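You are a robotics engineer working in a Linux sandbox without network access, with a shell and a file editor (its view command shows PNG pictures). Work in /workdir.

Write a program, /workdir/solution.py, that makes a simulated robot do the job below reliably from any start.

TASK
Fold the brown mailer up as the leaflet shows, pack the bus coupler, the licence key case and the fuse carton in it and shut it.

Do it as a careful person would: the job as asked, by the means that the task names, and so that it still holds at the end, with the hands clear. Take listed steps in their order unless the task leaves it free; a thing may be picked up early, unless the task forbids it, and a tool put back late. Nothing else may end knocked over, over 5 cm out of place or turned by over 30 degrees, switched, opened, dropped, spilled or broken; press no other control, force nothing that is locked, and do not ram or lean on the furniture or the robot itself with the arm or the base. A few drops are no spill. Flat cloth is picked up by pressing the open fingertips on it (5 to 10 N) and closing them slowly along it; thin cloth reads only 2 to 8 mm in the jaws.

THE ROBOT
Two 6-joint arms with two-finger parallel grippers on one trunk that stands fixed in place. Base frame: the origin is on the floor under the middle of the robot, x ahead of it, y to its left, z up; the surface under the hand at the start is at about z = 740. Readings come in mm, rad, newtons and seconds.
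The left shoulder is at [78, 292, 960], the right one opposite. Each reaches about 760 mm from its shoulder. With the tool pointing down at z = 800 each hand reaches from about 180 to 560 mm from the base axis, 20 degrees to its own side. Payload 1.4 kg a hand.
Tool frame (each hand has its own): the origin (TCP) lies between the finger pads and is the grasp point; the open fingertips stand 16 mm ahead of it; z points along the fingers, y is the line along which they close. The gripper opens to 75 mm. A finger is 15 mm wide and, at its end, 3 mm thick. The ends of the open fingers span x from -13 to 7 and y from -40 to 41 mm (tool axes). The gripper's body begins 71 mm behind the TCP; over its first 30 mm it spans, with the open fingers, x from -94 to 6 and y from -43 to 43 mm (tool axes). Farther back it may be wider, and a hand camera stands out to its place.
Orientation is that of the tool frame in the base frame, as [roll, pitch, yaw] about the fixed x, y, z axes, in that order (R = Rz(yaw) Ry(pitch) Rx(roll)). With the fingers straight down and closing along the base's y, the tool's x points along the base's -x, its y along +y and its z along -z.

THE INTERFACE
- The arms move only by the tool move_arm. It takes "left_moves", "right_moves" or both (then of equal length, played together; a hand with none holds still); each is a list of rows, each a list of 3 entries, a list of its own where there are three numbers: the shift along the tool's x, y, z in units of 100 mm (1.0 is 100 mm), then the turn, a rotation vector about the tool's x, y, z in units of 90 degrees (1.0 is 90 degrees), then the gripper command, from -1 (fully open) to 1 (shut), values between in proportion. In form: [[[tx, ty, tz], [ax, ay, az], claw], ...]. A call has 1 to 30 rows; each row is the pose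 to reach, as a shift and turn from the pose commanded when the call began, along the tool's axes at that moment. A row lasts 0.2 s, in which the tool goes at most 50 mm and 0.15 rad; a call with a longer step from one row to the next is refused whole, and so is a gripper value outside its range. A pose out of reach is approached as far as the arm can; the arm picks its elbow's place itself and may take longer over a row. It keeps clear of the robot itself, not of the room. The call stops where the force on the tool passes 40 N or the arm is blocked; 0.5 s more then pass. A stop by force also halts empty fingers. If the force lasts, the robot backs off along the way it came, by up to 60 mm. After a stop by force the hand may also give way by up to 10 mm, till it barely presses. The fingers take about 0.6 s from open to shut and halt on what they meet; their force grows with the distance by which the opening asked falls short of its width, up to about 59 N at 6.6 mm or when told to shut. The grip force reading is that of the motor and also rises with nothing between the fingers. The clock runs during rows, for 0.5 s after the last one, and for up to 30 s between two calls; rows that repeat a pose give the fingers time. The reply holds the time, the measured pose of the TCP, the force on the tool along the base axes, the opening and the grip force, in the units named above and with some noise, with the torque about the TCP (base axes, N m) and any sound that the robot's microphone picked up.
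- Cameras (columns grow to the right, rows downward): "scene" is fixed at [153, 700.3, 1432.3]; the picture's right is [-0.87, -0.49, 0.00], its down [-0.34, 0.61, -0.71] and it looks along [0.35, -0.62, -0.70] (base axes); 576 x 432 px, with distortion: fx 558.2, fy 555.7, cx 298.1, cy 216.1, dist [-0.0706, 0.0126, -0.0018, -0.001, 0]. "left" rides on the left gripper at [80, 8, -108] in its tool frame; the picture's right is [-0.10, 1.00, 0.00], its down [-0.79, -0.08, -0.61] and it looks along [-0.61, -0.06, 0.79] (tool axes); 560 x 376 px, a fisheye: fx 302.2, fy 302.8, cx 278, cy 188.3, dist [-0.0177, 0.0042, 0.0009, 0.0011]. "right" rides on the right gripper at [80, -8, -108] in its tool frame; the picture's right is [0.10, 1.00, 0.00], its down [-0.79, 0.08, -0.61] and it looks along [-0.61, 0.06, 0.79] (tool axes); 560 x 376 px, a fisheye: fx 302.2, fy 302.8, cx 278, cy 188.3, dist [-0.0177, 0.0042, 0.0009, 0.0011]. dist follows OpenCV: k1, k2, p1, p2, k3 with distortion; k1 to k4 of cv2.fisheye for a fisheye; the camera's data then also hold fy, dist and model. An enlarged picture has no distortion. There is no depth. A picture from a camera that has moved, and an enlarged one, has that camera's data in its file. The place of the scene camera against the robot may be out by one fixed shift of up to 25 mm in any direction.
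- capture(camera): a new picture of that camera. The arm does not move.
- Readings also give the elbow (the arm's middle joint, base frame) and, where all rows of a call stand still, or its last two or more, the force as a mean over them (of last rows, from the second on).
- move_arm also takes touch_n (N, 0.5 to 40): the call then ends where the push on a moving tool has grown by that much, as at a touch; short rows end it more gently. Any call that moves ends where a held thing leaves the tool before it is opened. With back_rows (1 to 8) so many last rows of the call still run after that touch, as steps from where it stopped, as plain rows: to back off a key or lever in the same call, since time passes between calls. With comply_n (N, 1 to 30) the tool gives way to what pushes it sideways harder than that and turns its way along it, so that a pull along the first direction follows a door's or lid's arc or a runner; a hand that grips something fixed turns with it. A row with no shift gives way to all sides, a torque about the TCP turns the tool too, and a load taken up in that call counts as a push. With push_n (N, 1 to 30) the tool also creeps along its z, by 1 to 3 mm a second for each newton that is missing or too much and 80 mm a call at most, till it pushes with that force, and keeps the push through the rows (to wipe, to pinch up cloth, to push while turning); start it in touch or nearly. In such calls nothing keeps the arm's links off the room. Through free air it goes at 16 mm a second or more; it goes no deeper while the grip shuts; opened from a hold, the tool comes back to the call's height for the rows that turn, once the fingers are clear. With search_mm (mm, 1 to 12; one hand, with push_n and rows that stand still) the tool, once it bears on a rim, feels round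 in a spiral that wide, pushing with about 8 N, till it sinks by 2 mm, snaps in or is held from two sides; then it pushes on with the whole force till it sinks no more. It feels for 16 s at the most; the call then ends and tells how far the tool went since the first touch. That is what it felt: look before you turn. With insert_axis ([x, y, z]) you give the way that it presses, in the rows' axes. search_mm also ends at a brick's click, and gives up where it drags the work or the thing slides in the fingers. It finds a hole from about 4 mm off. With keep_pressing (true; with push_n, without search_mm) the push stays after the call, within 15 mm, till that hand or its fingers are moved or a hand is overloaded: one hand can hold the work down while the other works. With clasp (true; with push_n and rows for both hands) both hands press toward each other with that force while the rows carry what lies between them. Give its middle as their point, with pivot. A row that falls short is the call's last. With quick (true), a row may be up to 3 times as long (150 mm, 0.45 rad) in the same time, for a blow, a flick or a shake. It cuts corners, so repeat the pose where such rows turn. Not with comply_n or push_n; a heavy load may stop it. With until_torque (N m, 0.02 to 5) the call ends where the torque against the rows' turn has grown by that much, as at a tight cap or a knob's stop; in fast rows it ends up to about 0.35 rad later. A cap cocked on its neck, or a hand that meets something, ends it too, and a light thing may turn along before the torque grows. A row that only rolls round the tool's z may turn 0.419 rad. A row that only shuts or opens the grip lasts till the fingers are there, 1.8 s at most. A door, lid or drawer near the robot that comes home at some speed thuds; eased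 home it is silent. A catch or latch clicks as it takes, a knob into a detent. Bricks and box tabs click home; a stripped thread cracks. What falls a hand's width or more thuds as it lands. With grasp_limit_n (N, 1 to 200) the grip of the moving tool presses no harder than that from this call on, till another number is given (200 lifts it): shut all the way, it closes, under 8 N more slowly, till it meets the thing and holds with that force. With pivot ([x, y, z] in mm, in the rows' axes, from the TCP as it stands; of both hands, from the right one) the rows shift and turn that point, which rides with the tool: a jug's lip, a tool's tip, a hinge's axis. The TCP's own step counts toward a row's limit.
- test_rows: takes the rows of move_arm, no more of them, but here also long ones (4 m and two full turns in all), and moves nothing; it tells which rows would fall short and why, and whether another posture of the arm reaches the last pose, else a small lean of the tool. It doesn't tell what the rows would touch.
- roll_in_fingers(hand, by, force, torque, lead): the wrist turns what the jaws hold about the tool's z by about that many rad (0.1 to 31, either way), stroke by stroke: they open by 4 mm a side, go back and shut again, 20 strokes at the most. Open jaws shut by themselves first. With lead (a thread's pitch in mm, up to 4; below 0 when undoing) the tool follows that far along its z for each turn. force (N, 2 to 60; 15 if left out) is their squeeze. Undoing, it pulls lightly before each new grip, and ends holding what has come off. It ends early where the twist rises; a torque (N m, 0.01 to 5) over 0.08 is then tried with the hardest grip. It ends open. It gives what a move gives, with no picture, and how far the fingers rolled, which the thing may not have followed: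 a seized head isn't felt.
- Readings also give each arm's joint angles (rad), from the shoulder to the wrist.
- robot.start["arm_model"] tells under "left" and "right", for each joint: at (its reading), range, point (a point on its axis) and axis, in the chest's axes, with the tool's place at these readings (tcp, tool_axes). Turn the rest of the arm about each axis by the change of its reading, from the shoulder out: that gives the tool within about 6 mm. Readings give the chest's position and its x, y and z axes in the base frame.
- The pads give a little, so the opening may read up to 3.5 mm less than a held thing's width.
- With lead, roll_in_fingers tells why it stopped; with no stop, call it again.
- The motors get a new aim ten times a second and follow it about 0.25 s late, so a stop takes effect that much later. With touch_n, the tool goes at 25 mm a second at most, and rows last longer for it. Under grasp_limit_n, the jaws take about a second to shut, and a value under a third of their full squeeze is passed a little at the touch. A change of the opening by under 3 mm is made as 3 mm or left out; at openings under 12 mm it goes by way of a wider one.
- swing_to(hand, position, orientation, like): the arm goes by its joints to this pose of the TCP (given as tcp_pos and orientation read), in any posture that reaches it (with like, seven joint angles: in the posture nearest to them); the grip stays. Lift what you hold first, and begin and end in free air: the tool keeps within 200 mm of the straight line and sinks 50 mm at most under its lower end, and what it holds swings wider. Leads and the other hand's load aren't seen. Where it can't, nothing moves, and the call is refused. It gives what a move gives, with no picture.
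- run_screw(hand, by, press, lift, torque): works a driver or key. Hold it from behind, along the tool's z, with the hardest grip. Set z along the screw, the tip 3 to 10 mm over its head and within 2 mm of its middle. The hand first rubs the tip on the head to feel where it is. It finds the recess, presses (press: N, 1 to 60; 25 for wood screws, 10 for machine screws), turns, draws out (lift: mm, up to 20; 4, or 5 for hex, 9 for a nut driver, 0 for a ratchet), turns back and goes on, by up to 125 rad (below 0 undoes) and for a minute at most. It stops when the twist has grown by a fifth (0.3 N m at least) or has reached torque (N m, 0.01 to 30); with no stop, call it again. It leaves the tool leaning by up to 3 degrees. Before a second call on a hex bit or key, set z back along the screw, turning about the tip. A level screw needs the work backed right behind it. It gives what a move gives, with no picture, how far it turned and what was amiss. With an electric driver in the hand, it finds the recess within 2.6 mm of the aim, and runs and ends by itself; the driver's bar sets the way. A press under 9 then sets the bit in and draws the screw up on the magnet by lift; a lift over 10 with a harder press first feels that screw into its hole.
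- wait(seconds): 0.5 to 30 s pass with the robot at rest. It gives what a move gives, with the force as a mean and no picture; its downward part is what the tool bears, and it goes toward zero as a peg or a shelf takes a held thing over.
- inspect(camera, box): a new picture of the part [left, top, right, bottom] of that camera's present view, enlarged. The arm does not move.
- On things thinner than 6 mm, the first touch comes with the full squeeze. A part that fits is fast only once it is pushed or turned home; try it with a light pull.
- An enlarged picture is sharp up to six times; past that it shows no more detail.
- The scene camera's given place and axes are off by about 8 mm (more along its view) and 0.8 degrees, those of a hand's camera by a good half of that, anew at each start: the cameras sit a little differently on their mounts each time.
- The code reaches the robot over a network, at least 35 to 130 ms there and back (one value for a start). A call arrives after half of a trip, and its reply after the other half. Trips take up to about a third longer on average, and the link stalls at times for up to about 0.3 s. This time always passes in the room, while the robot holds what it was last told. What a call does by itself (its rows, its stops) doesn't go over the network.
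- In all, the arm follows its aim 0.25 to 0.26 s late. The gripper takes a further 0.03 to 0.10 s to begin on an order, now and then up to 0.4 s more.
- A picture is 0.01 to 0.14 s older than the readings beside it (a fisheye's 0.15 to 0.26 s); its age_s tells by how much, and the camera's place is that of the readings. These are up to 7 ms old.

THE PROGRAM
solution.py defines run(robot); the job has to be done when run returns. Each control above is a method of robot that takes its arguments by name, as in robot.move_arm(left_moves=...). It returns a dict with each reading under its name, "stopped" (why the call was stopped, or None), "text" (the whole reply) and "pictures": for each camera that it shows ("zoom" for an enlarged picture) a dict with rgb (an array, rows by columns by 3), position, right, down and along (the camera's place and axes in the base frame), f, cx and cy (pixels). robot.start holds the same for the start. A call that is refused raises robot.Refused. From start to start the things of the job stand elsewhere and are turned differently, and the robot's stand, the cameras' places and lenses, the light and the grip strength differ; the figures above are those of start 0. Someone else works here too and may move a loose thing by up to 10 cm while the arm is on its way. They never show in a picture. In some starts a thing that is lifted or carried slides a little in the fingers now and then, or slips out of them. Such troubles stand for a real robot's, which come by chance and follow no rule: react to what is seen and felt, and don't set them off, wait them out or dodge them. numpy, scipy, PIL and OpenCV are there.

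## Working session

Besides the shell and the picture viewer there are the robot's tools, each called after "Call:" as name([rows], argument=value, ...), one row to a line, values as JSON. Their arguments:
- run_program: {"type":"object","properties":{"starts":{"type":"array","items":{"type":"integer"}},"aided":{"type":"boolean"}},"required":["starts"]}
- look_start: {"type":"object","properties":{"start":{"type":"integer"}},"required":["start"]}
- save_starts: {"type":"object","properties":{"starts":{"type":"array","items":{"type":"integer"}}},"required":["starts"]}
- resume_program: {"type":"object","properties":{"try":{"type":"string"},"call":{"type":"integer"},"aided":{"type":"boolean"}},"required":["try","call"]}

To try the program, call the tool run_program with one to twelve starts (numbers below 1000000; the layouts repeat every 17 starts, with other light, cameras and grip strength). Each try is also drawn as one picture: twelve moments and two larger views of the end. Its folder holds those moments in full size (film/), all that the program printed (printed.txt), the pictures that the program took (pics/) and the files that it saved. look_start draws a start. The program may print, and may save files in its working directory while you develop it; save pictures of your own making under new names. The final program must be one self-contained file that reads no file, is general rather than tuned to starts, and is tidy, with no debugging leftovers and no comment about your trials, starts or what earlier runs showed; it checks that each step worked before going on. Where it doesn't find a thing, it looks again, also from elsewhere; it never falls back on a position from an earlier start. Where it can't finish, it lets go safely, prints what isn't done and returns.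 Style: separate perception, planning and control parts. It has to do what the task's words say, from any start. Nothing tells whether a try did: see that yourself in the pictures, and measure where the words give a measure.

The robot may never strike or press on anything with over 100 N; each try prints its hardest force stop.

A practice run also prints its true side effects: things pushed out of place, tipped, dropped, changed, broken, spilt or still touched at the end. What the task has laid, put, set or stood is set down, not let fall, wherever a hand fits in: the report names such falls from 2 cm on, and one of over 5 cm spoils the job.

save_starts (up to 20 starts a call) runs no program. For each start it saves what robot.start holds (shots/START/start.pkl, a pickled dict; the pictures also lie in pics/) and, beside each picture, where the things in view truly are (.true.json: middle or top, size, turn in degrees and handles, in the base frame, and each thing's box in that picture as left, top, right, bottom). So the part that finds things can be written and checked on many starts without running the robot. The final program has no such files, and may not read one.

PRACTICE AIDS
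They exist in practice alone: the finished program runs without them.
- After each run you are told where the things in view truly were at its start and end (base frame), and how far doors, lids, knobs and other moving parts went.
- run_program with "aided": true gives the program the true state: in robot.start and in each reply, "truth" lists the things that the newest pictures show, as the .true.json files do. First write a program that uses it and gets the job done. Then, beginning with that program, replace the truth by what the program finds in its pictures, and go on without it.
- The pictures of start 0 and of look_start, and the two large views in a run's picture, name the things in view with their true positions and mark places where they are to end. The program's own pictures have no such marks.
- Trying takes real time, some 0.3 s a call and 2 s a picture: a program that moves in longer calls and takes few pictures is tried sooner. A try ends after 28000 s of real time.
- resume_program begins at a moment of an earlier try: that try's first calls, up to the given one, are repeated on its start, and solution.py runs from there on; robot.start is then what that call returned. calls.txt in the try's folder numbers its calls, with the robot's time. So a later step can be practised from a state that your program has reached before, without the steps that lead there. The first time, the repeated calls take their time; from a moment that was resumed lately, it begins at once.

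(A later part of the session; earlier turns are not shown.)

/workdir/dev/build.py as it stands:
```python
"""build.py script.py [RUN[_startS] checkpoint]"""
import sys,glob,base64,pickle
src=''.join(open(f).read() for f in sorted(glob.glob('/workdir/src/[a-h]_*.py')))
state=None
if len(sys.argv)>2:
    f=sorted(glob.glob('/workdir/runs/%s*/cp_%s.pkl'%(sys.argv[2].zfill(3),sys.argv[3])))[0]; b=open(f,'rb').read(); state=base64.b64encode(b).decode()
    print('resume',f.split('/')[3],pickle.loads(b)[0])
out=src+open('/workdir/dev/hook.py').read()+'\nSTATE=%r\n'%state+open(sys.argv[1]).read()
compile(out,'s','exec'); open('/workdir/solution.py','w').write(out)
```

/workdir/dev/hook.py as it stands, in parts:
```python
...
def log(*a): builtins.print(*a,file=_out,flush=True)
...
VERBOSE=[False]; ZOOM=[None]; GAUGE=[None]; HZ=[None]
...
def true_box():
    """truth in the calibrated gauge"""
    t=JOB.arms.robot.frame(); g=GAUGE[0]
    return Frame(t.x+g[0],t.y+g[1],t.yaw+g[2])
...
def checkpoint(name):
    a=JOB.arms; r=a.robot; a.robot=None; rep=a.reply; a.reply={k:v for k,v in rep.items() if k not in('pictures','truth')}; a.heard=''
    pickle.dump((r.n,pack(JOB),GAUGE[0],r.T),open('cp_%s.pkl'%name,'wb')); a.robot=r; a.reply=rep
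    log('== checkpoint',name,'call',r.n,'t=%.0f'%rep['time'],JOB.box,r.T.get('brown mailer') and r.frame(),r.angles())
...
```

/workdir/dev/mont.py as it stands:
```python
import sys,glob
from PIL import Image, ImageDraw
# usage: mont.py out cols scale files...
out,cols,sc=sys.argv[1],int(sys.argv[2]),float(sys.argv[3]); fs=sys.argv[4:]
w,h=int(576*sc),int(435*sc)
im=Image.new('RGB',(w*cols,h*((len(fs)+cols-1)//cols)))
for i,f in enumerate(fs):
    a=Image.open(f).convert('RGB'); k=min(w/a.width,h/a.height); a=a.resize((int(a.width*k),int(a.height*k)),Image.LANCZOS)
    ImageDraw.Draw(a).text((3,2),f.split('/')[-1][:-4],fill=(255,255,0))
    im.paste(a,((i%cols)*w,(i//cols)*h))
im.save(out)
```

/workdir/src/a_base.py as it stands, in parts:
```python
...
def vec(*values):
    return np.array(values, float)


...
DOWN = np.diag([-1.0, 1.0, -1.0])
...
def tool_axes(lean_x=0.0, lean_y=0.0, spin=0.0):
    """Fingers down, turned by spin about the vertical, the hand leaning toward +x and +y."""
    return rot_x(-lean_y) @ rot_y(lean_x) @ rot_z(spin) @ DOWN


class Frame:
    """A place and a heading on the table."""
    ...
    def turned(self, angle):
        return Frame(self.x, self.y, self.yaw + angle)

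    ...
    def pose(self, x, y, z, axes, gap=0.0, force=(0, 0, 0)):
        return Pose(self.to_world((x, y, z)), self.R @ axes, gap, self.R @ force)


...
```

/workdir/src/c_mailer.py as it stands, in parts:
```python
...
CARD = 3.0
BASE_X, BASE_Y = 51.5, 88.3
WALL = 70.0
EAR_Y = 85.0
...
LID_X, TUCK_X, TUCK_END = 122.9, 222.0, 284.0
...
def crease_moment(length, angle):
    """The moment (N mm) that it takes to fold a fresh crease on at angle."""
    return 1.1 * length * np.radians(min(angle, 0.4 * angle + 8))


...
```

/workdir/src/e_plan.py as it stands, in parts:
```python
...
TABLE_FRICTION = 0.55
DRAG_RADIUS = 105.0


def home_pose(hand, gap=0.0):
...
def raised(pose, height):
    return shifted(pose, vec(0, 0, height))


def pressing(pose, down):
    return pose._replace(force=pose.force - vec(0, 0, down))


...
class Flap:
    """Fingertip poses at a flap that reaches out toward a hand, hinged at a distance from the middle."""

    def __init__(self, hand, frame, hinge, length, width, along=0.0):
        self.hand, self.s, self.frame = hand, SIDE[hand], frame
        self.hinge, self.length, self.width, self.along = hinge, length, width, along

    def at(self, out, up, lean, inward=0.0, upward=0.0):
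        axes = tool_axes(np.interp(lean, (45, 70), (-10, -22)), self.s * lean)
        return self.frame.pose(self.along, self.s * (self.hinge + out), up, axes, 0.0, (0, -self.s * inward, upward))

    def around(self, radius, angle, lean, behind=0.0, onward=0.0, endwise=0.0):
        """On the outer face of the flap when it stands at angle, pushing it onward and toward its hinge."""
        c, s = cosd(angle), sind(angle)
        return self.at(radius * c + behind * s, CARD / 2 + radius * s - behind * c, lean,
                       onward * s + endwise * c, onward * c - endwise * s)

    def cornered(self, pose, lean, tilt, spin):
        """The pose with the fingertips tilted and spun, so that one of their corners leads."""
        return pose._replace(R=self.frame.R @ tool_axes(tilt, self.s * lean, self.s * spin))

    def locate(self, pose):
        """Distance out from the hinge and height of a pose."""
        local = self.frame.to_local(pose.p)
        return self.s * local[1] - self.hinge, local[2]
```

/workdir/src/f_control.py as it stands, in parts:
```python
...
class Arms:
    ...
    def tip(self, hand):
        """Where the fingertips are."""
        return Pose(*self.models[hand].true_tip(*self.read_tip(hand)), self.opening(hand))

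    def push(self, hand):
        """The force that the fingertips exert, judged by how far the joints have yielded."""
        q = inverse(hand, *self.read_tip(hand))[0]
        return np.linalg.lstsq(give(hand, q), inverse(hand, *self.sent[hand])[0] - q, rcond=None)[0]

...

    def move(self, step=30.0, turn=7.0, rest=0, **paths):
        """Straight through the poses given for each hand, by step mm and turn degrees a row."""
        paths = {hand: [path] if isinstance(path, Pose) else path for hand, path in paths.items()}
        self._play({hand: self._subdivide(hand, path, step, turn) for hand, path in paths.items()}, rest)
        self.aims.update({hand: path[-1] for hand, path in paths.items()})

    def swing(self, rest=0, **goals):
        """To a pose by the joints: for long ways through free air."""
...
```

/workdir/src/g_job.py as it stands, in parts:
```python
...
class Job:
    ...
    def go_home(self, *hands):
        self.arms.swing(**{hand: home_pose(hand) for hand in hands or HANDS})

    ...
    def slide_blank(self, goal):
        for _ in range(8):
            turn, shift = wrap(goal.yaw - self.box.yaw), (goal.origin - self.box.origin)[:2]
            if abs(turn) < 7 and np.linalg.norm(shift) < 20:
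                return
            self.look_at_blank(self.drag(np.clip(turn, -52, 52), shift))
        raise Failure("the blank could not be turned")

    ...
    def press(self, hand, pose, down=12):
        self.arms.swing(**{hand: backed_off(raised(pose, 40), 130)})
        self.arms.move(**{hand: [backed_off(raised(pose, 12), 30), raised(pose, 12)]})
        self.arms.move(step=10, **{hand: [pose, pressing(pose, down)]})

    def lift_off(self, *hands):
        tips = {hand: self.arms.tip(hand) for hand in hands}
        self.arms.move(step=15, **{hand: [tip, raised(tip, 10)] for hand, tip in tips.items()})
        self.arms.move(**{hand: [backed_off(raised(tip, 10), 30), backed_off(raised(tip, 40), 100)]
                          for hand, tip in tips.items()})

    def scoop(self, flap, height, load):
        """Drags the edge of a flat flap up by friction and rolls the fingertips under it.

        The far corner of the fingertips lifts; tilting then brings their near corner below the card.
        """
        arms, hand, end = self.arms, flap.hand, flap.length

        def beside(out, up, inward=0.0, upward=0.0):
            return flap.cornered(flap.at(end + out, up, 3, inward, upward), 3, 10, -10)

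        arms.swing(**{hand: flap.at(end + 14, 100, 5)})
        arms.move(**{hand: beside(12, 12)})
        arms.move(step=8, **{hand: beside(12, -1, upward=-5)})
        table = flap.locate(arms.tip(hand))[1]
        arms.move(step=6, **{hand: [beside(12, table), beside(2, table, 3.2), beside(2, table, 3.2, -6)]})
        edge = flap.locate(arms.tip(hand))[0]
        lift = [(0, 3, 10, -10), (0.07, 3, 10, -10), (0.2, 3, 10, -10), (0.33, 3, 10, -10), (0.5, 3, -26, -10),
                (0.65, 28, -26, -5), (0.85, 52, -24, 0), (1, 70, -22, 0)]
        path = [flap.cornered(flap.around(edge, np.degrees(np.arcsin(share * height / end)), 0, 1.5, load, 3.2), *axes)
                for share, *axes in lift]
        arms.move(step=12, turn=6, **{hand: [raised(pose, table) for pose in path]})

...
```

```bash
cd /workdir; python3 - <<'EOF'
import re
s=open('src/g_job.py').read()
i=s.index('    def scoop(self')
s=s[:i]+'''    def catch_edge(self, flap):
        """Presses one corner of the fingertips against the edge of a flat flap.

        Returns a function that gives the pose which holds that edge at an angle.
        """
        arms, hand = self.arms, flap.hand

        def beside(out, up, inward=0.0, upward=0.0):
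            return flap.cornered(flap.at(flap.length + out, up, 3, inward, upward), *LIFTING_CORNER)

        arms.swing(**{hand: flap.at(flap.length + 14, 100, 5)})
        arms.move(**{hand: beside(12, 12)})
        arms.move(step=8, **{hand: beside(12, -1, upward=-5)})
        table = flap.locate(arms.tip(hand))[1]
        arms.move(step=6, **{hand: [beside(12, table), beside(2, table, flap.preload), beside(2, table, flap.preload, -6)]})
        edge = flap.locate(arms.tip(hand))[0]

        def holding(angle, load, axes=LIFTING_CORNER):
            return raised(flap.cornered(flap.around(edge, angle, 0, 1.5, load, flap.preload), *axes), table)

        return holding

    def scoop(self, flap, height, load):
        """Drags the edge of a long flap up by friction and rolls the fingertips under it.

        The far corner of the fingertips lifts; tilting then brings their near corner below the card.
        """
        holding = self.catch_edge(flap)
        lift = [(0, 3, 10, -10), (0.07, 3, 10, -10), (0.2, 3, 10, -10), (0.33, 3, 10, -10), (0.5, 3, -26, -10),
                (0.65, 28, -26, -5), (0.85, 52, -24, 0), (1, 70, -22, 0)]
        path = [holding(np.degrees(np.arcsin(share * height / flap.length)), load, axes) for share, *axes in lift]
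        self.arms.move(step=12, turn=6, **{flap.hand: path})

    def crease(self, flap, leans, start, radius=52):
        """With the fingertips behind a flap, folds it as far as it goes and lets it back gently."""
        def on_flap(angle, share=1.0):
            return flap.around(radius, angle, np.interp(angle, *leans), 4,
                               share * crease_moment(flap.width, angle) / radius)

        self.arms.move(step=12, **{flap.hand: [on_flap(a) for a in range(start, 171, 5)]})
        self.arms.wait(4)
        self.arms.move(step=10, **{flap.hand: [on_flap(a, max(a - 80, 0) / 65) for a in range(170, 65, -8)]})

    # ---- the leaflet's steps ---------------------------------------------------------

    def turn_sideways(self):
        self.slide_blank(Frame(np.clip(self.box.x, 360, 440), 0, 90))

    def raise_back(self):
        arms, work = self.arms, self.box.turned(-90)
        self.press("right", work.pose(0, -28, CARD, tool_axes(0, -50)), 16)
        chain = Flap("left", work, BASE_X, TUCK_END - BASE_X, 2 * EAR_Y)
        self.scoop(chain, 60, 0.3)
        arms.move(step=10, left=[chain.around(radius, a, 70, 4, crease_moment(chain.width, a) / radius)
                                 for radius, a in ((170, 26), (135, 40), (90, 48))])
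        self.crease(chain, ((55, 100), (70, 45)), 55)
        arms.move(left=[chain.at(70, 60, 50), chain.at(200, 110, 30)])
        self.go_home("left")
        self.lift_off("right")
        self.go_home("right")

    def raise_front(self):
        arms, work = self.arms, self.box.turned(-90)
        hold = work.pose(-55, 12, CARD, tool_axes(-8, 0))
        way_in = [work.pose(-130, 250, 200, DOWN), work.pose(-130, 0, 200, DOWN), work.pose(-80, 0, 100, tool_axes(-8))]
        arms.move(left=[*way_in, raised(hold, 12)])
        arms.move(step=10, left=[hold, pressing(hold, 15)])
        wall = Flap("right", work, BASE_X, WALL, 2 * EAR_Y, along=25)
        holding = self.catch_edge(wall)
        arms.move(step=8, right=[holding(a, crease_moment(wall.width, a) / WALL) for a in (0, 3, 8, 14, 21, 28, 35, 42)])
        arms.move(step=8, right=[wall.around(60, 55, 10, 2, 2), wall.around(52, 68, 25, 4, 2.5)])
        self.crease(wall, ((68, 90, 140), (25, 45, 55)), 75)
        arms.move(right=[wall.at(70, 60, 40), wall.at(130, 130, 20)])
        self.go_home("right")
        arms.move(step=15, left=[arms.tip("left"), raised(hold, 12)])
        arms.move(left=way_in[::-1])
        self.go_home("left")
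'''
open('src/g_job.py','w').write(s)
s=open('src/e_plan.py').read()
s=s.replace('DRAG_RADIUS = 105.0\n','DRAG_RADIUS = 105.0\nLIFTING_CORNER = (3, 10, -10)\n')
s=s.replace('width, along=0.0):','width, along=0.0, preload=3.2):').replace("self.hinge, self.length, self.width, self.along = hinge, length, width, along","self.hinge, self.length, self.width, self.along, self.preload = hinge, length, width, along, preload")
open('src/e_plan.py','w').write(s)
s=open('src/f_control.py').read()
s=s.replace('''    def move(self, step''','''    def wait(self, seconds):
        self.reply = self.robot.wait(seconds=seconds)

    def move(self, step''')
open('src/f_control.py','w').write(s)
EOF
cd dev; cat > s2.py <<'EOF'
def script(job,spy):
    VERBOSE[0]=True; arms=job.arms
    job.raise_back(); checkpoint('back'); job.box=true_box()
    ZOOM[0]=((0,0,60),200,60)
    job.raise_front(); checkpoint('front')
EOF
python3 build.py s2.py 30 side
```

```text
resume 030_start4 88
```

Call:
resume_program(try="030_start4", call=88, aided=true)

```text
start 4: the program ran to its end; ended at 268 s after 44 calls; force stops 0; side effects: none; picture: runs/037_start4/film.png
truly, at the start (base frame, mm): brown mailer middle [416.0, 20.0, 741.0], turned -101.0 degrees; bus coupler middle [386.0, -275.0, 748.0], turned 7.0 degrees; brown mailer inside top [420.0, 19.0, 743.0], turned -101.0 degrees; licence key case middle [608.0, -228.0, 748.0], turned -155.0 degrees; fuse carton middle [596.0, 397.0, 748.0], turned 22.0 degrees; brown mailer right front ear middle [311.0, -70.0, 741.0], turned to -0.0 degrees (shut 90.0, open 0.0); brown mailer right wall top middle [385.0, -140.0, 741.0], turned to -0.0 degrees (shut 90.0, open 0.0); brown mailer right inner wall middle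 [378.0, -177.0, 741.0], turned to -0.0 degrees (shut 90.0, open 0.0); brown mailer right outer wall middle [392.0, -102.0, 741.0], turned to -0.0 degrees (shut 90.0, open 0.0); brown mailer left front ear middle [353.0, 142.0, 741.0], turned to -0.0 degrees (shut 90.0, open 0.0); brown mailer front wall middle [331.0, 36.0, 741.0], turned to 0.0 degrees (shut 90.0, open 0.0); brown mailer right back ear middle [479.0, -102.0, 741.0], turned to 0.0 degrees (shut 90.0, open 0.0); brown mailer left outer wall middle [440.0, 141.0, 741.0], turned to -0.0 degrees (shut 90.0, open 0.0); brown mailer left wall top middle [447.0, 180.0, 741.0], turned to -0.0 degrees (shut 90.0, open 0.0); brown mailer back wall middle [502.0, 3.0, 741.0], turned to -0.0 degrees (shut 90.0, open 0.0); brown mailer left inner wall middle [454.0, 217.0, 741.0], turned to -0.0 degrees (shut 90.0, open 0.0)
truly, at the end (base frame, mm): brown mailer middle [407.0, -3.0, 741.0], turned -5.0 degrees; bus coupler middle [386.0, -275.0, 748.0], turned 7.0 degrees; brown mailer inside top [407.0, 1.0, 743.0], turned -5.0 degrees; licence key case middle [608.0, -228.0, 748.0], turned -155.0 degrees; fuse carton middle [596.0, 397.0, 748.0], turned 22.0 degrees; brown mailer left lid wing middle [310.0, 75.0, 860.0], turned to 0.1 degrees (shut 90.0, open 0.0); brown mailer tuck flap middle [414.0, 76.0, 942.0], turned to -0.1 degrees (shut 90.0, open 0.0); earplugs middle [352.0, -510.0, 762.0], turned -90.0 degrees; brown mailer lid middle [413.0, 66.0, 861.0], turned to 1.4 degrees (shut 90.0, open 0.0); brown mailer left back ear middle [305.0, 66.0, 775.0], turned to -6.8 degrees (shut 90.0, open 0.0); brown mailer left front ear middle [291.0, -78.0, 742.0], turned to 0.5 degrees (shut 90.0,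 open 0.0); brown mailer front wall middle [399.0, -89.0, 742.0], turned to 0.9 degrees (shut 90.0, open 0.0); folded blue t-shirt middle [546.0, -462.0, 771.0], turned -89.0 degrees; brown mailer back wall middle [412.0, 54.0, 777.0], turned to 81.3 degrees (shut 90.0, open 0.0); folded blue t-shirt middle [548.0, -458.0, 750.0], turned -91.0 degrees; brown mailer right lid wing middle [516.0, 56.0, 860.0], turned to -0.7 degrees (shut 90.0, open 0.0)
truly, parts that move: brown mailer right front ear turns from 90 (shut) to 0 (open) degrees: -0 at the start, -0 to 0.2 on the way, 0.2 at the end; brown mailer right wall top turns from 90 (shut) to 0 (open) degrees: -0 at the start, -0 to 0.1 on the way, -0 at the end; brown mailer right inner wall turns from 90 (shut) to 0 (open) degrees: -0 at the start, -0 to -0 on the way, -0 at the end; brown mailer right outer wall turns from 90 (shut) to 0 (open) degrees: -0 at the start, -0 to 0.2 on the way, 0 at the end; brown mailer left front ear turns from 90 (shut) to 0 (open) degrees: -0 at the start, -0 to 0.5 on the way, 0.5 at the end; brown mailer front wall turns from 90 (shut) to 0 (open) degrees: 0 at the start, 0 to 0.9 on the way, 0.9 at the end; brown mailer right back ear turns from 90 (shut) to 0 (open) degrees: 0 at the start, -17.9 to 0.1 on the way, -6.8 at the end; brown mailer left outer wall turns from 90 (shut) to 0 (open) degrees: -0 at the start, -0 to 0.4 on the way, 0 at the end
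```

```bash
cd /workdir; cat runs/037_start4/out.txt | cut -c1-170; ls runs/037_start4/pics
```

```text
89 r [-128    0  127] d[-1  0  1] F[ 0.7  0.2 -0. ] |  | [ 1 -4  2] 1
90 r [-27   0  17] d[1 0 2] F[-0.2  0.  -0.2] |  | [ 1 -4  2] 1
91 r [-30   0   0] d[-2  0 -3] F[  0.4  -0.3 -15.1] |  | [ 1 -4  1] 1
92 l [298   5  99] d[ 0  5 -1] F[-0.1  0.1  0.4] |  | [ 1 -4  1] 1
93 l [294   2  12] d[-2  2  0] F[0.2 0.3 0.6] |  | [ 1 -4  1] 1
94 l [295  -2   0] d[-1 -2  1] F[-0.1  0.2 -5.4] |  | [ 1 -4  1] 1
95 l [287  -2   0] d[ 1 -2  0] F[-3.5  0.1 -6. ] |  | [ 1 -4  1] 1
96 l [272   3  59] d[-7  3 -2] F[-0.   1.5  1.3] | B=9 L=8 T=3 | [ 1 -4  1] 1
97 l [120  -5  68] d[ 5 -5  2] F[-2.9  0.4 -0.1] | B=41 L=13 | [-2 -5  1] -0
98 l [10  3 29] d[ 9  3 15] F[-10.4  -2.8 -12.4] | B=143 lbe=-16 L=-4 rbe=-16 | [-2 -5  1] -0
100 l [75 -1 48] d[-1 -1  1] F[0.8 0.6 0.4] | B=82 lbe=-7 rbe=-7 | [-2 -5  1] -0
101 l [249   2 111] d[-2  2  1] F[ 0.3 -0.2 -0.2] | B=82 lbe=-7 rbe=-7 | [-2 -5  1] -0
102 l [317 170 234] d[ 2 -3 -1] F[0.  0.3 0.3] | B=82 lbe=-7 rbe=-7 | [-2 -5  1] -0
103 r [-33   2   9] d[-2  2 -1] F[ 0.2 -0.2 -0.6] | B=82 lbe=-7 rbe=-7 | [-2 -5  1] -0
104 r [-107    4  104] d[-1  3 -1] F[ 0.1 -0.5  0.2] | B=82 lbe=-7 | [-2 -5  1] -0
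105 r [-341  110  233] d[ 0  1 -2] F[-0.1 -0.   1.4] | B=82 lbe=-7 | [-2 -5  1] -0
== checkpoint back call 105 t=221 (402.1, -0.4, 84.4 deg) (407.0, -3.0, 84.0 deg) B=82 lbe=-7
106 l [ 9 54 17] d[-3 -1  2] F[-0.2 -0.3 -1.1] | B=82 lbe=-7 rbe=-7 | [ 1 -4  1] 1
109 l [11 56  2] d[-1  1 -1] F[ -0.1   0.4 -14.2] | B=82 lbe=-7 rbe=-7 | [ 1 -4  1] 1
111 r [-137  -24  102] d[-2  1  2] F[ 0.  -0.1 -0.9] | B=82 lbe=-7 rbe=-7 | [ 1 -4  1] 1
112 r [-135  -23   12] d[-2  2  0] F[-0.   0.2  0.3] | B=82 lbe=-7 | [ 1 -4  1] 1
114 r [-134  -26    0] d[-1 -1  1] F[ 0.7  0.2 -5.2] | B=82 lbe=-7 | [ 1 -4  1] 1
116 r [-124  -28    0] d[ 0 -3  0] F[ 3.8 -0.1 -6.5] | B=81 lbe=-7 | [ 1 -4  1] 2
118 r [-92 -28  45] d[14 -3 -3] F[0.5 0.  0.4] | B=81 lbe=-7 | [ 1 -4  1] 2
120 r [-62 -28  55] d[13 -3  7] F[-0.2 -0.2  0.8] | B=81 lbe=-7 | [ 1 -4  1] 2
122 r [ -8 -18   5] d[-7  7 -9] F[ 2.9 -0.7 -4. ] | B=81 lbe=-7 rbe=-7 | [ 1 -4  1] 2
125 r [-77 -25  49] d[-1  0  1] F[ 0.8 -0.5 -1.1] | B=81 lbe=-7 | [ 1 -4  1] 2
127 r [-181  -23  126] d[ 0  2 -4] F[-0.8  0.2  2. ] | B=81 lbe=-7 rbe=-7 | [ 1 -4  1] 2
128 r [-341  102  233] d[ 0 -3 -2] F[-0.2  0.2  1.4] | B=81 lbe=-7 rbe=-7 | [ 1 -4  1] 2
129 l [11 58 10] d[-1  3 -5] F[ 0.4 -0.4  1.9] | B=81 lbe=-7 rbe=-7 | [ 1 -4  1] 2
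131 l [252 132 200] d[2 2 0] F[-0.4 -0.   0.3] | B=81 lbe=-7 | [ 1 -4  1] 2
132 l [314 182 234] d[-1  2 -1] F[-0.  -0.1  0.9] | B=81 lbe=-7 | [ 1 -4  1] 2
== checkpoint front call 132 t=268 (403.1, -3.4, 83.4 deg) (407.0, -3.0, 85.0 deg) B=81 lbe=-7
138_scene.json
138_scene.png
139_zoom.json
139_zoom.png
141_zoom.json
141_zoom.png
144_zoom.json
144_zoom.png
146_zoom.json
146_zoom.png
148_zoom.json
148_zoom.png
151_zoom.json
151_zoom.png
153_zoom.json
153_zoom.png
155_zoom.json
155_zoom.png
159_zoom.json
159_zoom.png
163_zoom.json
163_zoom.png
```

```bash
cd /workdir; P=runs/037_start4/pics; python3 dev/mont.py tmp/m.png 3 0.8 $P/141_zoom.png $P/146_zoom.png $P/148_zoom.png $P/151_zoom.png $P/153_zoom.png $P/155_zoom.png
```

```text
(no output)
```

View /workdir/tmp/m.png

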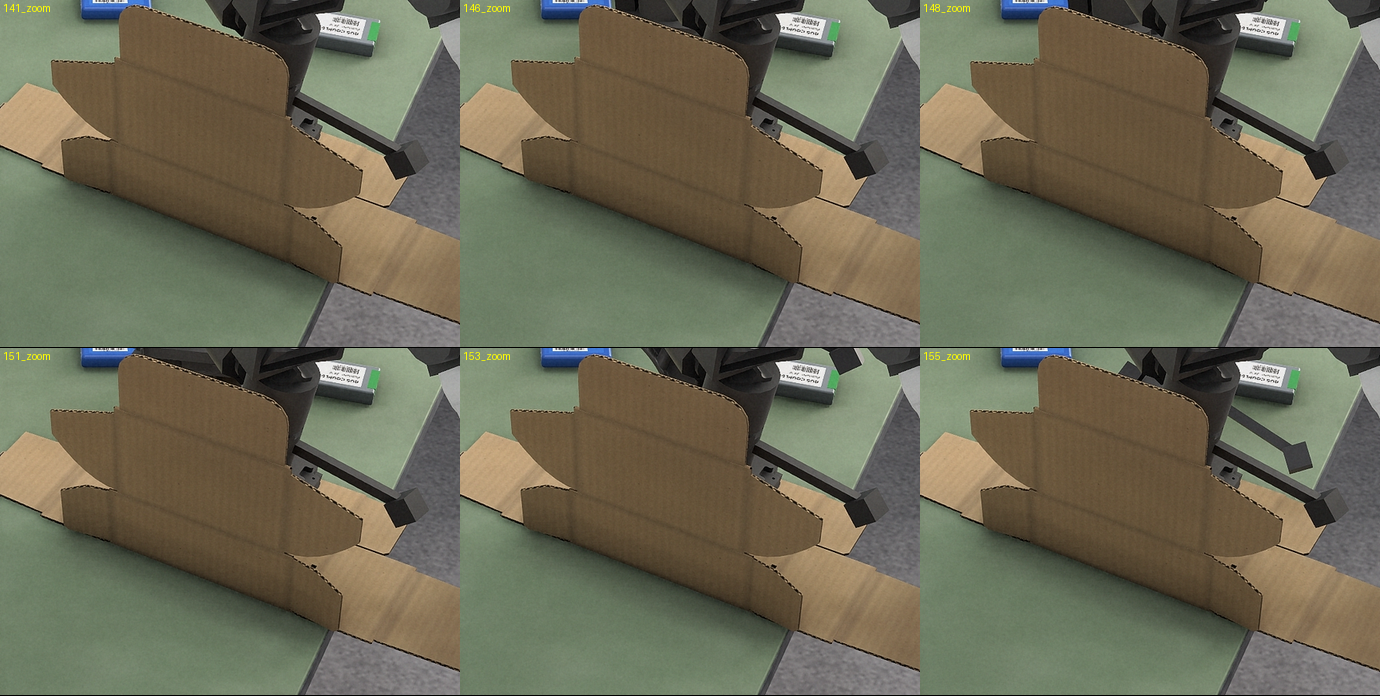

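```bash
cd /workdir/dev; cat > s3.py <<'EOF'
def script(job,spy):
    arms=job.arms; job.box=true_box(); work = job.box.turned(-90)
    hold = work.pose(-55, 12, CARD, tool_axes(-8, 0))
    way_in = [work.pose(-130, 250, 200, DOWN), work.pose(-130, 0, 200, DOWN), work.pose(-80, 0, 100, tool_axes(-8))]
    arms.move(left=[*way_in, raised(hold, 12)])
    arms.move(step=10, left=[hold, pressing(hold, 15)])
    flap = Flap("right", work, BASE_X, WALL,170,25); hand='right'; end=WALL
    arms.swing(**{hand: flap.at(end + 14, 60, 5)})
    checkpoint('held')
    def trial(push,along,ax,down,pic=False):
        flap.along=along
        def beside(out, up, inward=0.0, upward=0.0): return flap.cornered(flap.at(end + out, up, 3, inward, upward), *ax)
        arms.move(**{hand: beside(12, 12)})
        arms.move(step=8, **{hand: beside(12, -1, upward=-5)})
        table = flap.locate(arms.tip(hand))[1]
        arms.move(step=6, **{hand: [beside(12, table), beside(2, table, push), beside(2, table, push, -down)]})
        edge = flap.locate(arms.tip(hand))[0]
        if pic: spy.inspect(camera=hand,box=[218,119,338,209])
        P=lambda up: raised(flap.cornered(flap.around(edge, np.degrees(np.arcsin(up / end)), 0, 1.5, up*.04, push),*ax), table)
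        out=[]
        for z in (0,3,6,12):
            arms.move(step=12,turn=6,**{hand:P(z)}); o,u=flap.locate(arms.tip(hand)); out.append('%.1f(o%.1f u%.1f f%.1f)'%(spy.T['brown mailer front wall']['now'],o-edge,u-table,(work.R.T@arms.push(hand))[1]))
            if pic and z==3: spy.inspect(camera=hand,box=[218,119,338,209])
        log(push,along,ax,down,'table %.1f edge %.1f'%(table,edge),*out)
        arms.move(turn=8.4,**{hand:beside(14,12)})
    trial(3.2,25,(3,10,-10),6,True)
    for a in [(3.2,25,(3,0,0),6),(3.2,25,(-4,10,-10),6),(3.2,25,(10,10,-10),6),(5,25,(3,10,-10),6),(3.2,45,(3,10,-10),6),(3.2,25,(3,-10,10),6),(2,25,(3,10,-10),6)]: trial(*a)
EOF
python3 build.py s3.py 37 back
```

```text
resume 037_start4 105
```

Call:
resume_program(try="037_start4", call=105, aided=true)

```text
start 4: the program ran to its end; ended at 313 s after 69 calls; force stops 0; side effects: parcel box is still touched; picture: runs/038_start4/film.png
truly, at the start (base frame, mm): brown mailer middle [416.0, 20.0, 741.0], turned -101.0 degrees; bus coupler middle [386.0, -275.0, 748.0], turned 7.0 degrees; brown mailer inside top [420.0, 19.0, 743.0], turned -101.0 degrees; licence key case middle [608.0, -228.0, 748.0], turned -155.0 degrees; fuse carton middle [596.0, 397.0, 748.0], turned 22.0 degrees; brown mailer right front ear middle [311.0, -70.0, 741.0], turned to -0.0 degrees (shut 90.0, open 0.0); brown mailer right wall top middle [385.0, -140.0, 741.0], turned to -0.0 degrees (shut 90.0, open 0.0); brown mailer right inner wall middle [378.0, -177.0, 741.0], turned to -0.0 degrees (shut 90.0, open 0.0); brown mailer right outer wall middle [392.0, -102.0, 741.0], turned to -0.0 degrees (shut 90.0, open 0.0); brown mailer left front ear middle [353.0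, 142.0, 741.0], turned to -0.0 degrees (shut 90.0, open 0.0); brown mailer front wall middle [331.0, 36.0, 741.0], turned to 0.0 degrees (shut 90.0, open 0.0); brown mailer right back ear middle [479.0, -102.0, 741.0], turned to 0.0 degrees (shut 90.0, open 0.0); brown mailer left outer wall middle [440.0, 141.0, 741.0], turned to -0.0 degrees (shut 90.0, open 0.0); brown mailer left wall top middle [447.0, 180.0, 741.0], turned to -0.0 degrees (shut 90.0, open 0.0); brown mailer back wall middle [502.0, 3.0, 741.0], turned to -0.0 degrees (shut 90.0, open 0.0); brown mailer left inner wall middle [454.0, 217.0, 741.0], turned to -0.0 degrees (shut 90.0, open 0.0)
truly, at the end (base frame, mm): brown mailer middle [407.0, 3.0, 741.0], turned -2.0 degrees; bus coupler middle [386.0, -275.0, 748.0], turned 7.0 degrees; brown mailer inside top [407.0, 7.0, 743.0], turned -2.0 degrees; licence key case middle [608.0, -228.0, 748.0], turned -155.0 degrees; fuse carton middle [596.0, 397.0, 748.0], turned 22.0 degrees; brown mailer front wall middle [404.0, -83.0, 742.0], turned to 1.1 degrees (shut 90.0, open 0.0); brown mailer left outer wall middle [283.0, 8.0, 742.0], turned to 0.0 degrees (shut 90.0, open 0.0); brown mailer left back ear middle [302.0, 67.0, 775.0], turned to -6.8 degrees (shut 90.0, open 0.0); brown mailer back wall middle [409.0, 60.0, 777.0], turned to 80.6 degrees (shut 90.0, open 0.0); brown mailer right front ear middle [511.0, -86.0, 742.0], turned to 0.2 degrees (shut 90.0, open 0.0); brown mailer left wall top middle [244.0, 9.0, 742.0], turned to 0.0 degrees (shut 90.0, open 0.0); brown mailer left front ear middle [296.0, -78.0, 742.0], turned to 0.4 degrees (shut 90.0, open 0.0); brown mailer left lid wing middle [307.0, 77.0, 860.0], turned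 to 0.1 degrees (shut 90.0, open 0.0); brown mailer lid middle [410.0, 73.0, 861.0], turned to 1.5 degrees (shut 90.0, open 0.0); brown mailer left inner wall middle [206.0, 11.0, 742.0], turned to -0.0 degrees (shut 90.0, open 0.0); brown mailer right back ear middle [517.0, 59.0, 775.0], turned to -6.8 degrees (shut 90.0, open 0.0)
truly, parts that move: brown mailer right front ear turns from 90 (shut) to 0 (open) degrees: -0 at the start, -0 to 0.2 on the way, 0.2 at the end; brown mailer right wall top turns from 90 (shut) to 0 (open) degrees: -0 at the start, -0 to 0.1 on the way, -0 at the end; brown mailer right inner wall turns from 90 (shut) to 0 (open) degrees: -0 at the start, -0 to -0 on the way, -0 at the end; brown mailer right outer wall turns from 90 (shut) to 0 (open) degrees: -0 at the start, -0 to 0.2 on the way, 0 at the end; brown mailer left front ear turns from 90 (shut) to 0 (open) degrees: -0 at the start, -0 to 0.5 on the way, 0.4 at the end; brown mailer front wall turns from 90 (shut) to 0 (open) degrees: 0 at the start, 0 to 3.8 on the way, 1.1 at the end; brown mailer right back ear turns from 90 (shut) to 0 (open) degrees: 0 at the start, -17.9 to 0.1 on the way, -6.8 at the end; brown mailer left outer wall turns from 90 (shut) to 0 (open) degrees: -0 at the start, -0 to 0.4 on the way, 0 at the end
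```

```bash
cd /workdir; cat runs/038_start4/out.txt | cut -c1-200; P=runs/038_start4/pics; python3 dev/mont.py tmp/m.png 2 0.9 $P/*zoom.png
```

```text
== checkpoint held call 108 t=230 (403.1, -3.4, 83.4 deg) (407.0, -3.0, 84.0 deg) B=82 lbe=-7 rbe=-7
3.2 25 (3, 10, -10) 6 table -0.5 edge 72.4 0.0(o-0.1 u2.0 f3.3) 0.0(o-0.2 u2.1 f3.1) 1.1(o-0.0 u3.6 f2.9) 0.9(o-5.6 u10.0 f1.9)
3.2 25 (3, 0, 0) 6 table -1.5 edge 71.7 0.0(o-0.4 u1.4 f3.3) 0.0(o-0.4 u1.6 f3.0) 0.4(o-0.3 u2.0 f2.7) 3.8(o-0.6 u6.5 f2.5)
3.2 25 (-4, 10, -10) 6 table 0.1 edge 72.1 0.6(o0.1 u1.3 f3.1) 0.6(o0.1 u1.6 f2.9) 1.3(o-0.1 u2.5 f2.9) 0.9(o-13.5 u8.3 f0.7)
3.2 25 (10, 10, -10) 6 table -1.0 edge 71.2 0.4(o-0.5 u2.1 f3.3) 0.4(o-0.5 u2.3 f3.0) 0.4(o-0.5 u2.6 f2.7) 3.0(o-1.0 u6.5 f2.6)
5 25 (3, 10, -10) 6 table -0.5 edge 68.1 1.3(o-2.3 u2.0 f4.4) 1.9(o-3.0 u3.1 f4.3) 2.0(o-3.4 u3.2 f4.0) 3.5(o-4.0 u5.9 f3.7)
3.2 45 (3, 10, -10) 6 table -0.5 edge 63.6 0.0(o-0.7 u1.3 f2.7) 1.1(o-0.8 u3.2 f2.7) 1.1(o-0.9 u3.4 f2.5) 2.6(o-1.1 u6.2 f2.4)
3.2 25 (3, -10, 10) 6 table -0.3 edge 66.3 0.5(o-1.4 u2.1 f3.0) 1.0(o-1.4 u2.7 f2.8) 1.7(o-1.5 u4.1 f2.7) 0.9(o-9.7 u8.7 f1.2)
2 25 (3, 10, -10) 6 table -0.4 edge 65.5 0.9(o-0.1 u1.6 f1.7) 1.3(o-0.4 u2.4 f1.8) 1.5(o-0.6 u2.9 f1.6) 1.1(o-5.1 u8.8 f1.1)
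```

View /workdir/tmp/m.png

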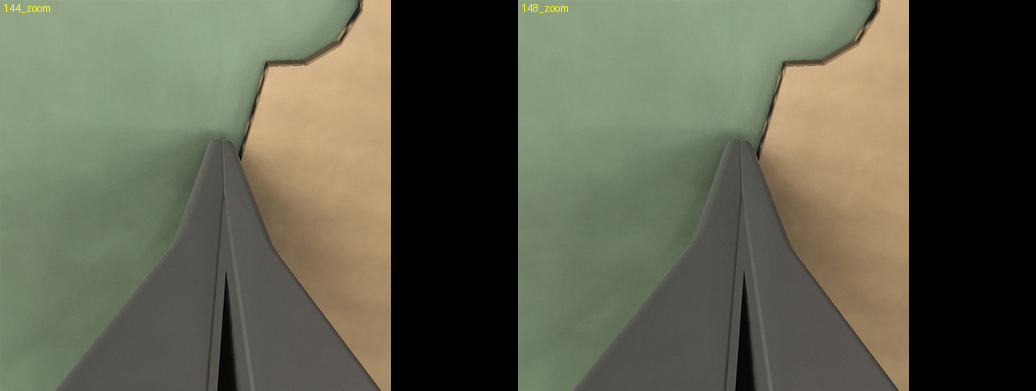

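```bash
cd /workdir/dev; cat > s3.py <<'EOF'
def script(job,spy):
    arms=job.arms; hand='right'; end=WALL
    arms.move(left=pressing(arms.aims['left'],7))
    def trial(push,along,ax,down=6):
        flap = Flap("right", true_box().turned(-90), BASE_X, WALL,170,along)
        def beside(out, up, inward=0.0, upward=0.0): return flap.cornered(flap.at(end + out, up, 3, inward, upward), *ax)
        arms.move(**{hand: beside(12, 12)})
        arms.move(step=8, **{hand: beside(12, -1, upward=-5)})
        table = flap.locate(arms.tip(hand))[1]
        arms.move(step=6, **{hand: [beside(12, table), beside(2, table, push), beside(2, table, push, -down)]})
        edge = flap.locate(arms.tip(hand))[0]
        P=lambda up: raised(flap.cornered(flap.around(edge, np.degrees(np.arcsin(up / end)), 0, 1.5, up*.04, push),*ax), table)
        arms.move(step=12,turn=6,**{hand:[P(z) for z in (0,4,8,12,16,19)]}); o,u=flap.locate(arms.tip(hand))
        out='%.1f(e%.0f u%.0f)'%(spy.T['brown mailer front wall']['now'],edge,u-table)
        arms.move(turn=8.4,**{hand:[P(10),beside(14,10)]})
        return out
    for ax in [(3,0,0),(10,0,0),(17,0,0),(10,10,-10),(17,10,-10),(24,10,-10)]:
        log(ax,*[trial(p,a,ax) for p,a in [(2.3,25),(2.3,38),(3.5,25),(3.5,38)]])
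EOF
python3 build.py s3.py 38 held
```

```text
resume 038_start4 108
```

Call:
resume_program(try="038_start4", call=108, aided=true)

```text
start 4: the program ran to its end; ended at 437 s after 121 calls; force stops 0; side effects: parcel box is still touched; picture: runs/039_start4/film.png
truly, at the start (base frame, mm): brown mailer middle [416.0, 20.0, 741.0], turned -101.0 degrees; bus coupler middle [386.0, -275.0, 748.0], turned 7.0 degrees; brown mailer inside top [420.0, 19.0, 743.0], turned -101.0 degrees; licence key case middle [608.0, -228.0, 748.0], turned -155.0 degrees; fuse carton middle [596.0, 397.0, 748.0], turned 22.0 degrees; brown mailer right front ear middle [311.0, -70.0, 741.0], turned to -0.0 degrees (shut 90.0, open 0.0); brown mailer right wall top middle [385.0, -140.0, 741.0], turned to -0.0 degrees (shut 90.0, open 0.0); brown mailer right inner wall middle [378.0, -177.0, 741.0], turned to -0.0 degrees (shut 90.0, open 0.0); brown mailer right outer wall middle [392.0, -102.0, 741.0], turned to -0.0 degrees (shut 90.0, open 0.0); brown mailer left front ear middle [353.0, 142.0, 741.0], turned to -0.0 degrees (shut 90.0, open 0.0); brown mailer front wall middle [331.0, 36.0, 741.0], turned to 0.0 degrees (shut 90.0, open 0.0); brown mailer right back ear middle [479.0, -102.0, 741.0], turned to 0.0 degrees (shut 90.0, open 0.0); brown mailer left outer wall middle [440.0, 141.0, 741.0], turned to -0.0 degrees (shut 90.0, open 0.0); brown mailer left wall top middle [447.0, 180.0, 741.0], turned to -0.0 degrees (shut 90.0, open 0.0); brown mailer back wall middle [502.0, 3.0, 741.0], turned to -0.0 degrees (shut 90.0, open 0.0); brown mailer left inner wall middle [454.0, 217.0, 741.0], turned to -0.0 degrees (shut 90.0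, open 0.0)
truly, at the end (base frame, mm): brown mailer middle [407.0, -2.0, 741.0], turned -5.0 degrees; bus coupler middle [386.0, -275.0, 748.0], turned 7.0 degrees; brown mailer inside top [407.0, 2.0, 743.0], turned -5.0 degrees; licence key case middle [608.0, -228.0, 748.0], turned -155.0 degrees; fuse carton middle [596.0, 397.0, 748.0], turned 22.0 degrees; brown mailer front wall middle [399.0, -88.0, 742.0], turned to 0.0 degrees (shut 90.0, open 0.0); brown mailer left outer wall middle [283.0, 9.0, 742.0], turned to 0.1 degrees (shut 90.0, open 0.0); brown mailer left back ear middle [305.0, 67.0, 775.0], turned to -6.7 degrees (shut 90.0, open 0.0); brown mailer back wall middle [412.0, 55.0, 777.0], turned to 81.3 degrees (shut 90.0, open 0.0); brown mailer right front ear middle [506.0, -97.0, 742.0], turned to 0.2 degrees (shut 90.0, open 0.0); brown mailer left wall top middle [244.0, 12.0, 742.0], turned to -0.0 degrees (shut 90.0, open 0.0); brown mailer left front ear middle [292.0, -78.0, 742.0], turned to 0.4 degrees (shut 90.0, open 0.0); brown mailer left lid wing middle [310.0, 75.0, 860.0], turned to 0.1 degrees (shut 90.0, open 0.0); brown mailer lid middle [413.0, 66.0, 861.0], turned to 1.5 degrees (shut 90.0, open 0.0); brown mailer left inner wall middle [207.0, 16.0, 742.0], turned to -0.0 degrees (shut 90.0, open 0.0); brown mailer right outer wall middle [530.0, -13.0, 742.0], turned to 0.1 degrees (shut 90.0, open 0.0)
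truly, parts that move: brown mailer right front ear turns from 90 (shut) to 0 (open) degrees: -0 at the start, -0 to 0.2 on the way, 0.2 at the end; brown mailer right wall top turns from 90 (shut) to 0 (open) degrees: -0 at the start, -0 to -0 on the way, -0 at the end; brown mailer right inner wall turns from 90 (shut) to 0 (open) degrees: -0 at the start, -0 to -0 on the way, -0 at the end; brown mailer right outer wall turns from 90 (shut) to 0 (open) degrees: -0 at the start, -0 to 0.1 on the way, 0.1 at the end; brown mailer left front ear turns from 90 (shut) to 0 (open) degrees: -0 at the start, -0 to 0.5 on the way, 0.4 at the end; brown mailer front wall turns from 90 (shut) to 0 (open) degrees: 0 at the start, 0 to 1.3 on the way, 0 at the end; brown mailer right back ear turns from 90 (shut) to 0 (open) degrees: 0 at the start, -6.9 to 0 on the way, -6.7 at the end; brown mailer left outer wall turns from 90 (shut) to 0 (open) degrees: -0 at the start, -0 to 0.1 on the way, 0.1 at the end
```

```bash
cd /workdir; cat runs/039_start4/out.txt | cut -c1-200
```

```text
(3, 0, 0) 0.6(e73 u19) 0.6(e72 u19) 0.6(e72 u20) 0.6(e72 u20)
(10, 0, 0) 1.3(e72 u19) 0.9(e72 u20) 1.0(e71 u20) 1.2(e71 u21)
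(17, 0, 0) 0.0(e72 u20) 0.0(e64 u18) 0.0(e58 u19) 0.0(e58 u20)
(10, 10, -10) 1.3(e73 u19) 1.3(e73 u18) 0.9(e72 u19) 0.9(e72 u19)
(17, 10, -10) 0.0(e74 u19) 0.2(e74 u20) 0.8(e73 u21) 0.9(e73 u19)
(24, 10, -10) 0.0(e65 u20) 0.0(e65 u18) 0.0(e59 u17) 0.0(e59 u18)
```

```bash
cd /workdir/dev; cat > s3.py <<'EOF'
def script(job,spy):
    arms=job.arms; hand='right'; end=WALL; hold=arms.aims['left']
    def trial(push,ax,step=4,gap=0,down=6,along=30,pause=0):
        flap = Flap("right", true_box().turned(-90), BASE_X, WALL,170,along)
        def G(p): return p._replace(p=p.p+p.R[:,1]*(gap/2+3)*np.sign(p.R[1,1]),gap=gap) if gap else p
        def loc():
            t=arms.tip(hand); return flap.locate(t._replace(p=t.p-(t.R[:,1]*(gap/2+3)*np.sign(t.R[1,1]) if gap else 0)))
        def beside(out, up, inward=0.0, upward=0.0): return G(flap.cornered(flap.at(end + out, up, 3, inward, upward), *ax))
        arms.move(**{hand: beside(12, 12)})
        arms.move(step=8, **{hand: beside(12, -1, upward=-5)})
        table = loc()[1]
        arms.move(step=6, **{hand: [beside(12, table,0,-2), beside(2, table, push,-2), beside(2, table, push, -down)]})
        edge = loc()[0]
        P=lambda up: G(raised(flap.cornered(flap.around(edge, np.degrees(np.arcsin(up / end)), 0, 1.5, up*.04, push),*ax), table))
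        if pause: arms.move(step=2,**{hand:P(0)})
        arms.move(step=step*1.5,turn=6,**{hand:[P(z) for z in np.arange(0,18.1,step)]}); o,u=loc()
        out='%.1f(e%.0f u%.0f)'%(spy.T['brown mailer front wall']['now'],edge,u-table)
        arms.move(turn=8.4,**{hand:[P(10),beside(14,10)]})
        return out
    for H in (15,9):
        arms.move(left=hold._replace(force=vec(0,0,-H)))
        log(H,'plain',trial(3,(3,0,0)),'slow',trial(3,(3,0,0),step=1,pause=1),'fast',trial(3,(3,0,0),step=18),'inward',trial(3,(-6,0,0)),'light',trial(3,(3,0,0),down=2))
        log(H,'pad',trial(3,(8,0,0),gap=60),trial(3,(15,0,0),gap=60),trial(2,(8,0,0),gap=60),trial(3,(8,0,0),gap=60,step=1,pause=1))
    arms.move(left=hold._replace(force=vec(0,0,-24)))
    log('strong',trial(5,(3,0,0)),trial(6,(3,0,0)),trial(5,(8,0,0),gap=60))
EOF
python3 build.py s3.py 38 held
```

```text
resume 038_start4 108
```

Call:
resume_program(try="038_start4", call=108, aided=true)

```text
start 4: the program ran to its end; ended at 424 s after 111 calls; force stops 0; side effects: parcel box is still touched; parcel box front is still touched; picture: runs/040_start4/film.png
truly, at the start (base frame, mm): brown mailer middle [416.0, 20.0, 741.0], turned -101.0 degrees; bus coupler middle [386.0, -275.0, 748.0], turned 7.0 degrees; brown mailer inside top [420.0, 19.0, 743.0], turned -101.0 degrees; licence key case middle [608.0, -228.0, 748.0], turned -155.0 degrees; fuse carton middle [596.0, 397.0, 748.0], turned 22.0 degrees; brown mailer right front ear middle [311.0, -70.0, 741.0], turned to -0.0 degrees (shut 90.0, open 0.0); brown mailer right wall top middle [385.0, -140.0, 741.0], turned to -0.0 degrees (shut 90.0, open 0.0); brown mailer right inner wall middle [378.0, -177.0, 741.0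], turned to -0.0 degrees (shut 90.0, open 0.0); brown mailer right outer wall middle [392.0, -102.0, 741.0], turned to -0.0 degrees (shut 90.0, open 0.0); brown mailer left front ear middle [353.0, 142.0, 741.0], turned to -0.0 degrees (shut 90.0, open 0.0); brown mailer front wall middle [331.0, 36.0, 741.0], turned to 0.0 degrees (shut 90.0, open 0.0); brown mailer right back ear middle [479.0, -102.0, 741.0], turned to 0.0 degrees (shut 90.0, open 0.0); brown mailer left outer wall middle [440.0, 141.0, 741.0], turned to -0.0 degrees (shut 90.0, open 0.0); brown mailer left wall top middle [447.0, 180.0, 741.0], turned to -0.0 degrees (shut 90.0, open 0.0); brown mailer back wall middle [502.0, 3.0, 741.0], turned to -0.0 degrees (shut 90.0, open 0.0); brown mailer left inner wall middle [454.0, 217.0, 741.0], turned to -0.0 degrees (shut 90.0, open 0.0)
truly, at the end (base frame, mm): brown mailer middle [409.0, 12.0, 741.0], turned 3.0 degrees; bus coupler middle [386.0, -275.0, 748.0], turned 7.0 degrees; brown mailer inside top [409.0, 16.0, 743.0], turned 3.0 degrees; licence key case middle [608.0, -228.0, 748.0], turned -155.0 degrees; fuse carton middle [596.0, 397.0, 748.0], turned 22.0 degrees; brown mailer front wall middle [414.0, -74.0, 742.0], turned to 0.7 degrees (shut 90.0, open 0.0); brown mailer left outer wall middle [286.0, 5.0, 742.0], turned to 0.1 degrees (shut 90.0, open 0.0); brown mailer left back ear middle [299.0, 67.0, 774.0], turned to -6.7 degrees (shut 90.0, open 0.0); brown mailer back wall middle [406.0, 70.0, 777.0], turned to 79.3 degrees (shut 90.0, open 0.0); brown mailer right front ear middle [522.0, -67.0, 742.0], turned to 0.2 degrees (shut 90.0, open 0.0); brown mailer left wall top middle [247.0, 3.0, 742.0], turned to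 -0.0 degrees (shut 90.0, open 0.0); brown mailer left front ear middle [306.0, -79.0, 742.0], turned to 0.4 degrees (shut 90.0, open 0.0); brown mailer left lid wing middle [302.0, 79.0, 860.0], turned to 0.1 degrees (shut 90.0, open 0.0); brown mailer lid middle [405.0, 85.0, 861.0], turned to 1.5 degrees (shut 90.0, open 0.0); brown mailer right outer wall middle [533.0, 19.0, 742.0], turned to 0.1 degrees (shut 90.0, open 0.0); brown mailer left inner wall middle [209.0, 1.0, 742.0], turned to -0.0 degrees (shut 90.0, open 0.0)
truly, parts that move: brown mailer right front ear turns from 90 (shut) to 0 (open) degrees: -0 at the start, -0 to 0.2 on the way, 0.2 at the end; brown mailer right wall top turns from 90 (shut) to 0 (open) degrees: -0 at the start, -0 to -0 on the way, -0 at the end; brown mailer right inner wall turns from 90 (shut) to 0 (open) degrees: -0 at the start, -0 to -0 on the way, -0 at the end; brown mailer right outer wall turns from 90 (shut) to 0 (open) degrees: -0 at the start, -0 to 0.1 on the way, 0.1 at the end; brown mailer left front ear turns from 90 (shut) to 0 (open) degrees: -0 at the start, -0 to 0.5 on the way, 0.4 at the end; brown mailer front wall turns from 90 (shut) to 0 (open) degrees: 0 at the start, 0 to 7.7 on the way, 0.7 at the end; brown mailer right back ear turns from 90 (shut) to 0 (open) degrees: 0 at the start, -6.9 to 0 on the way, -6.9 at the end; brown mailer left outer wall turns from 90 (shut) to 0 (open) degrees: -0 at the start, -0 to 0.1 on the way, 0.1 at the end
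```

```bash
cd /workdir; cat runs/040_start4/out.txt | cut -c1-200
```

```text
15 plain 0.5(e72 u16) slow 0.5(e72 u19) fast 0.4(e72 u14) inward 6.2(e73 u9) light 0.5(e72 u10)
15 pad 7.1(e72 u10) 0.7(e72 u15) 1.0(e78 u16) 7.7(e73 u11)
9 plain 0.7(e72 u14) slow 0.6(e72 u17) fast 0.4(e72 u14) inward 5.7(e72 u11) light 0.7(e71 u14)
9 pad 0.5(e72 u14) 0.7(e72 u12) 0.8(e77 u15) 0.5(e73 u11)
,step)]}); o,u=loc()
    ~~~~~~~~~^^^^^^^^^^^^^^^^^^^^^^^^^^^^^^^^^^^^^^^^^^^^^^^^^^^^^^^^^^^^^^^^^^^^^^
  File "solution.py", line 936, in spy_move
    WANT.update({h:(k[h] if isinstance(k[h],Pose) else k[h][-1]) for h in HANDS if h in k}); return _move(self,*a,**k)
                                                                                                    ~~~~~^^^^^^^^^^^^^
  File "solution.py", line 649, in move
    self._play({hand: self._subdivide(hand, path, step, turn) for hand, path in paths.items()}, rest)
    ~~~~~~~~~~^^^^^^^^^^^^^^^^^^^^^^^^^^^^^^^^^^^^^^^^^^^^^^^^^^^^^^^^^^^^^^^^^^^^^^^^^^^^^^^^^^^^^^^
  File "solution.py", line 941, in spy_play
    try: _play(self,rows,rest,**o)
         ~~~~~^^^^^^^^^^^^^^^^^^^^
  File "solution.py", line 705, in _play
    raise Stopped(self.reply["stopped"] or "a pose was out of reach")
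<run_path>.Stopped: a pose was out of reach
```

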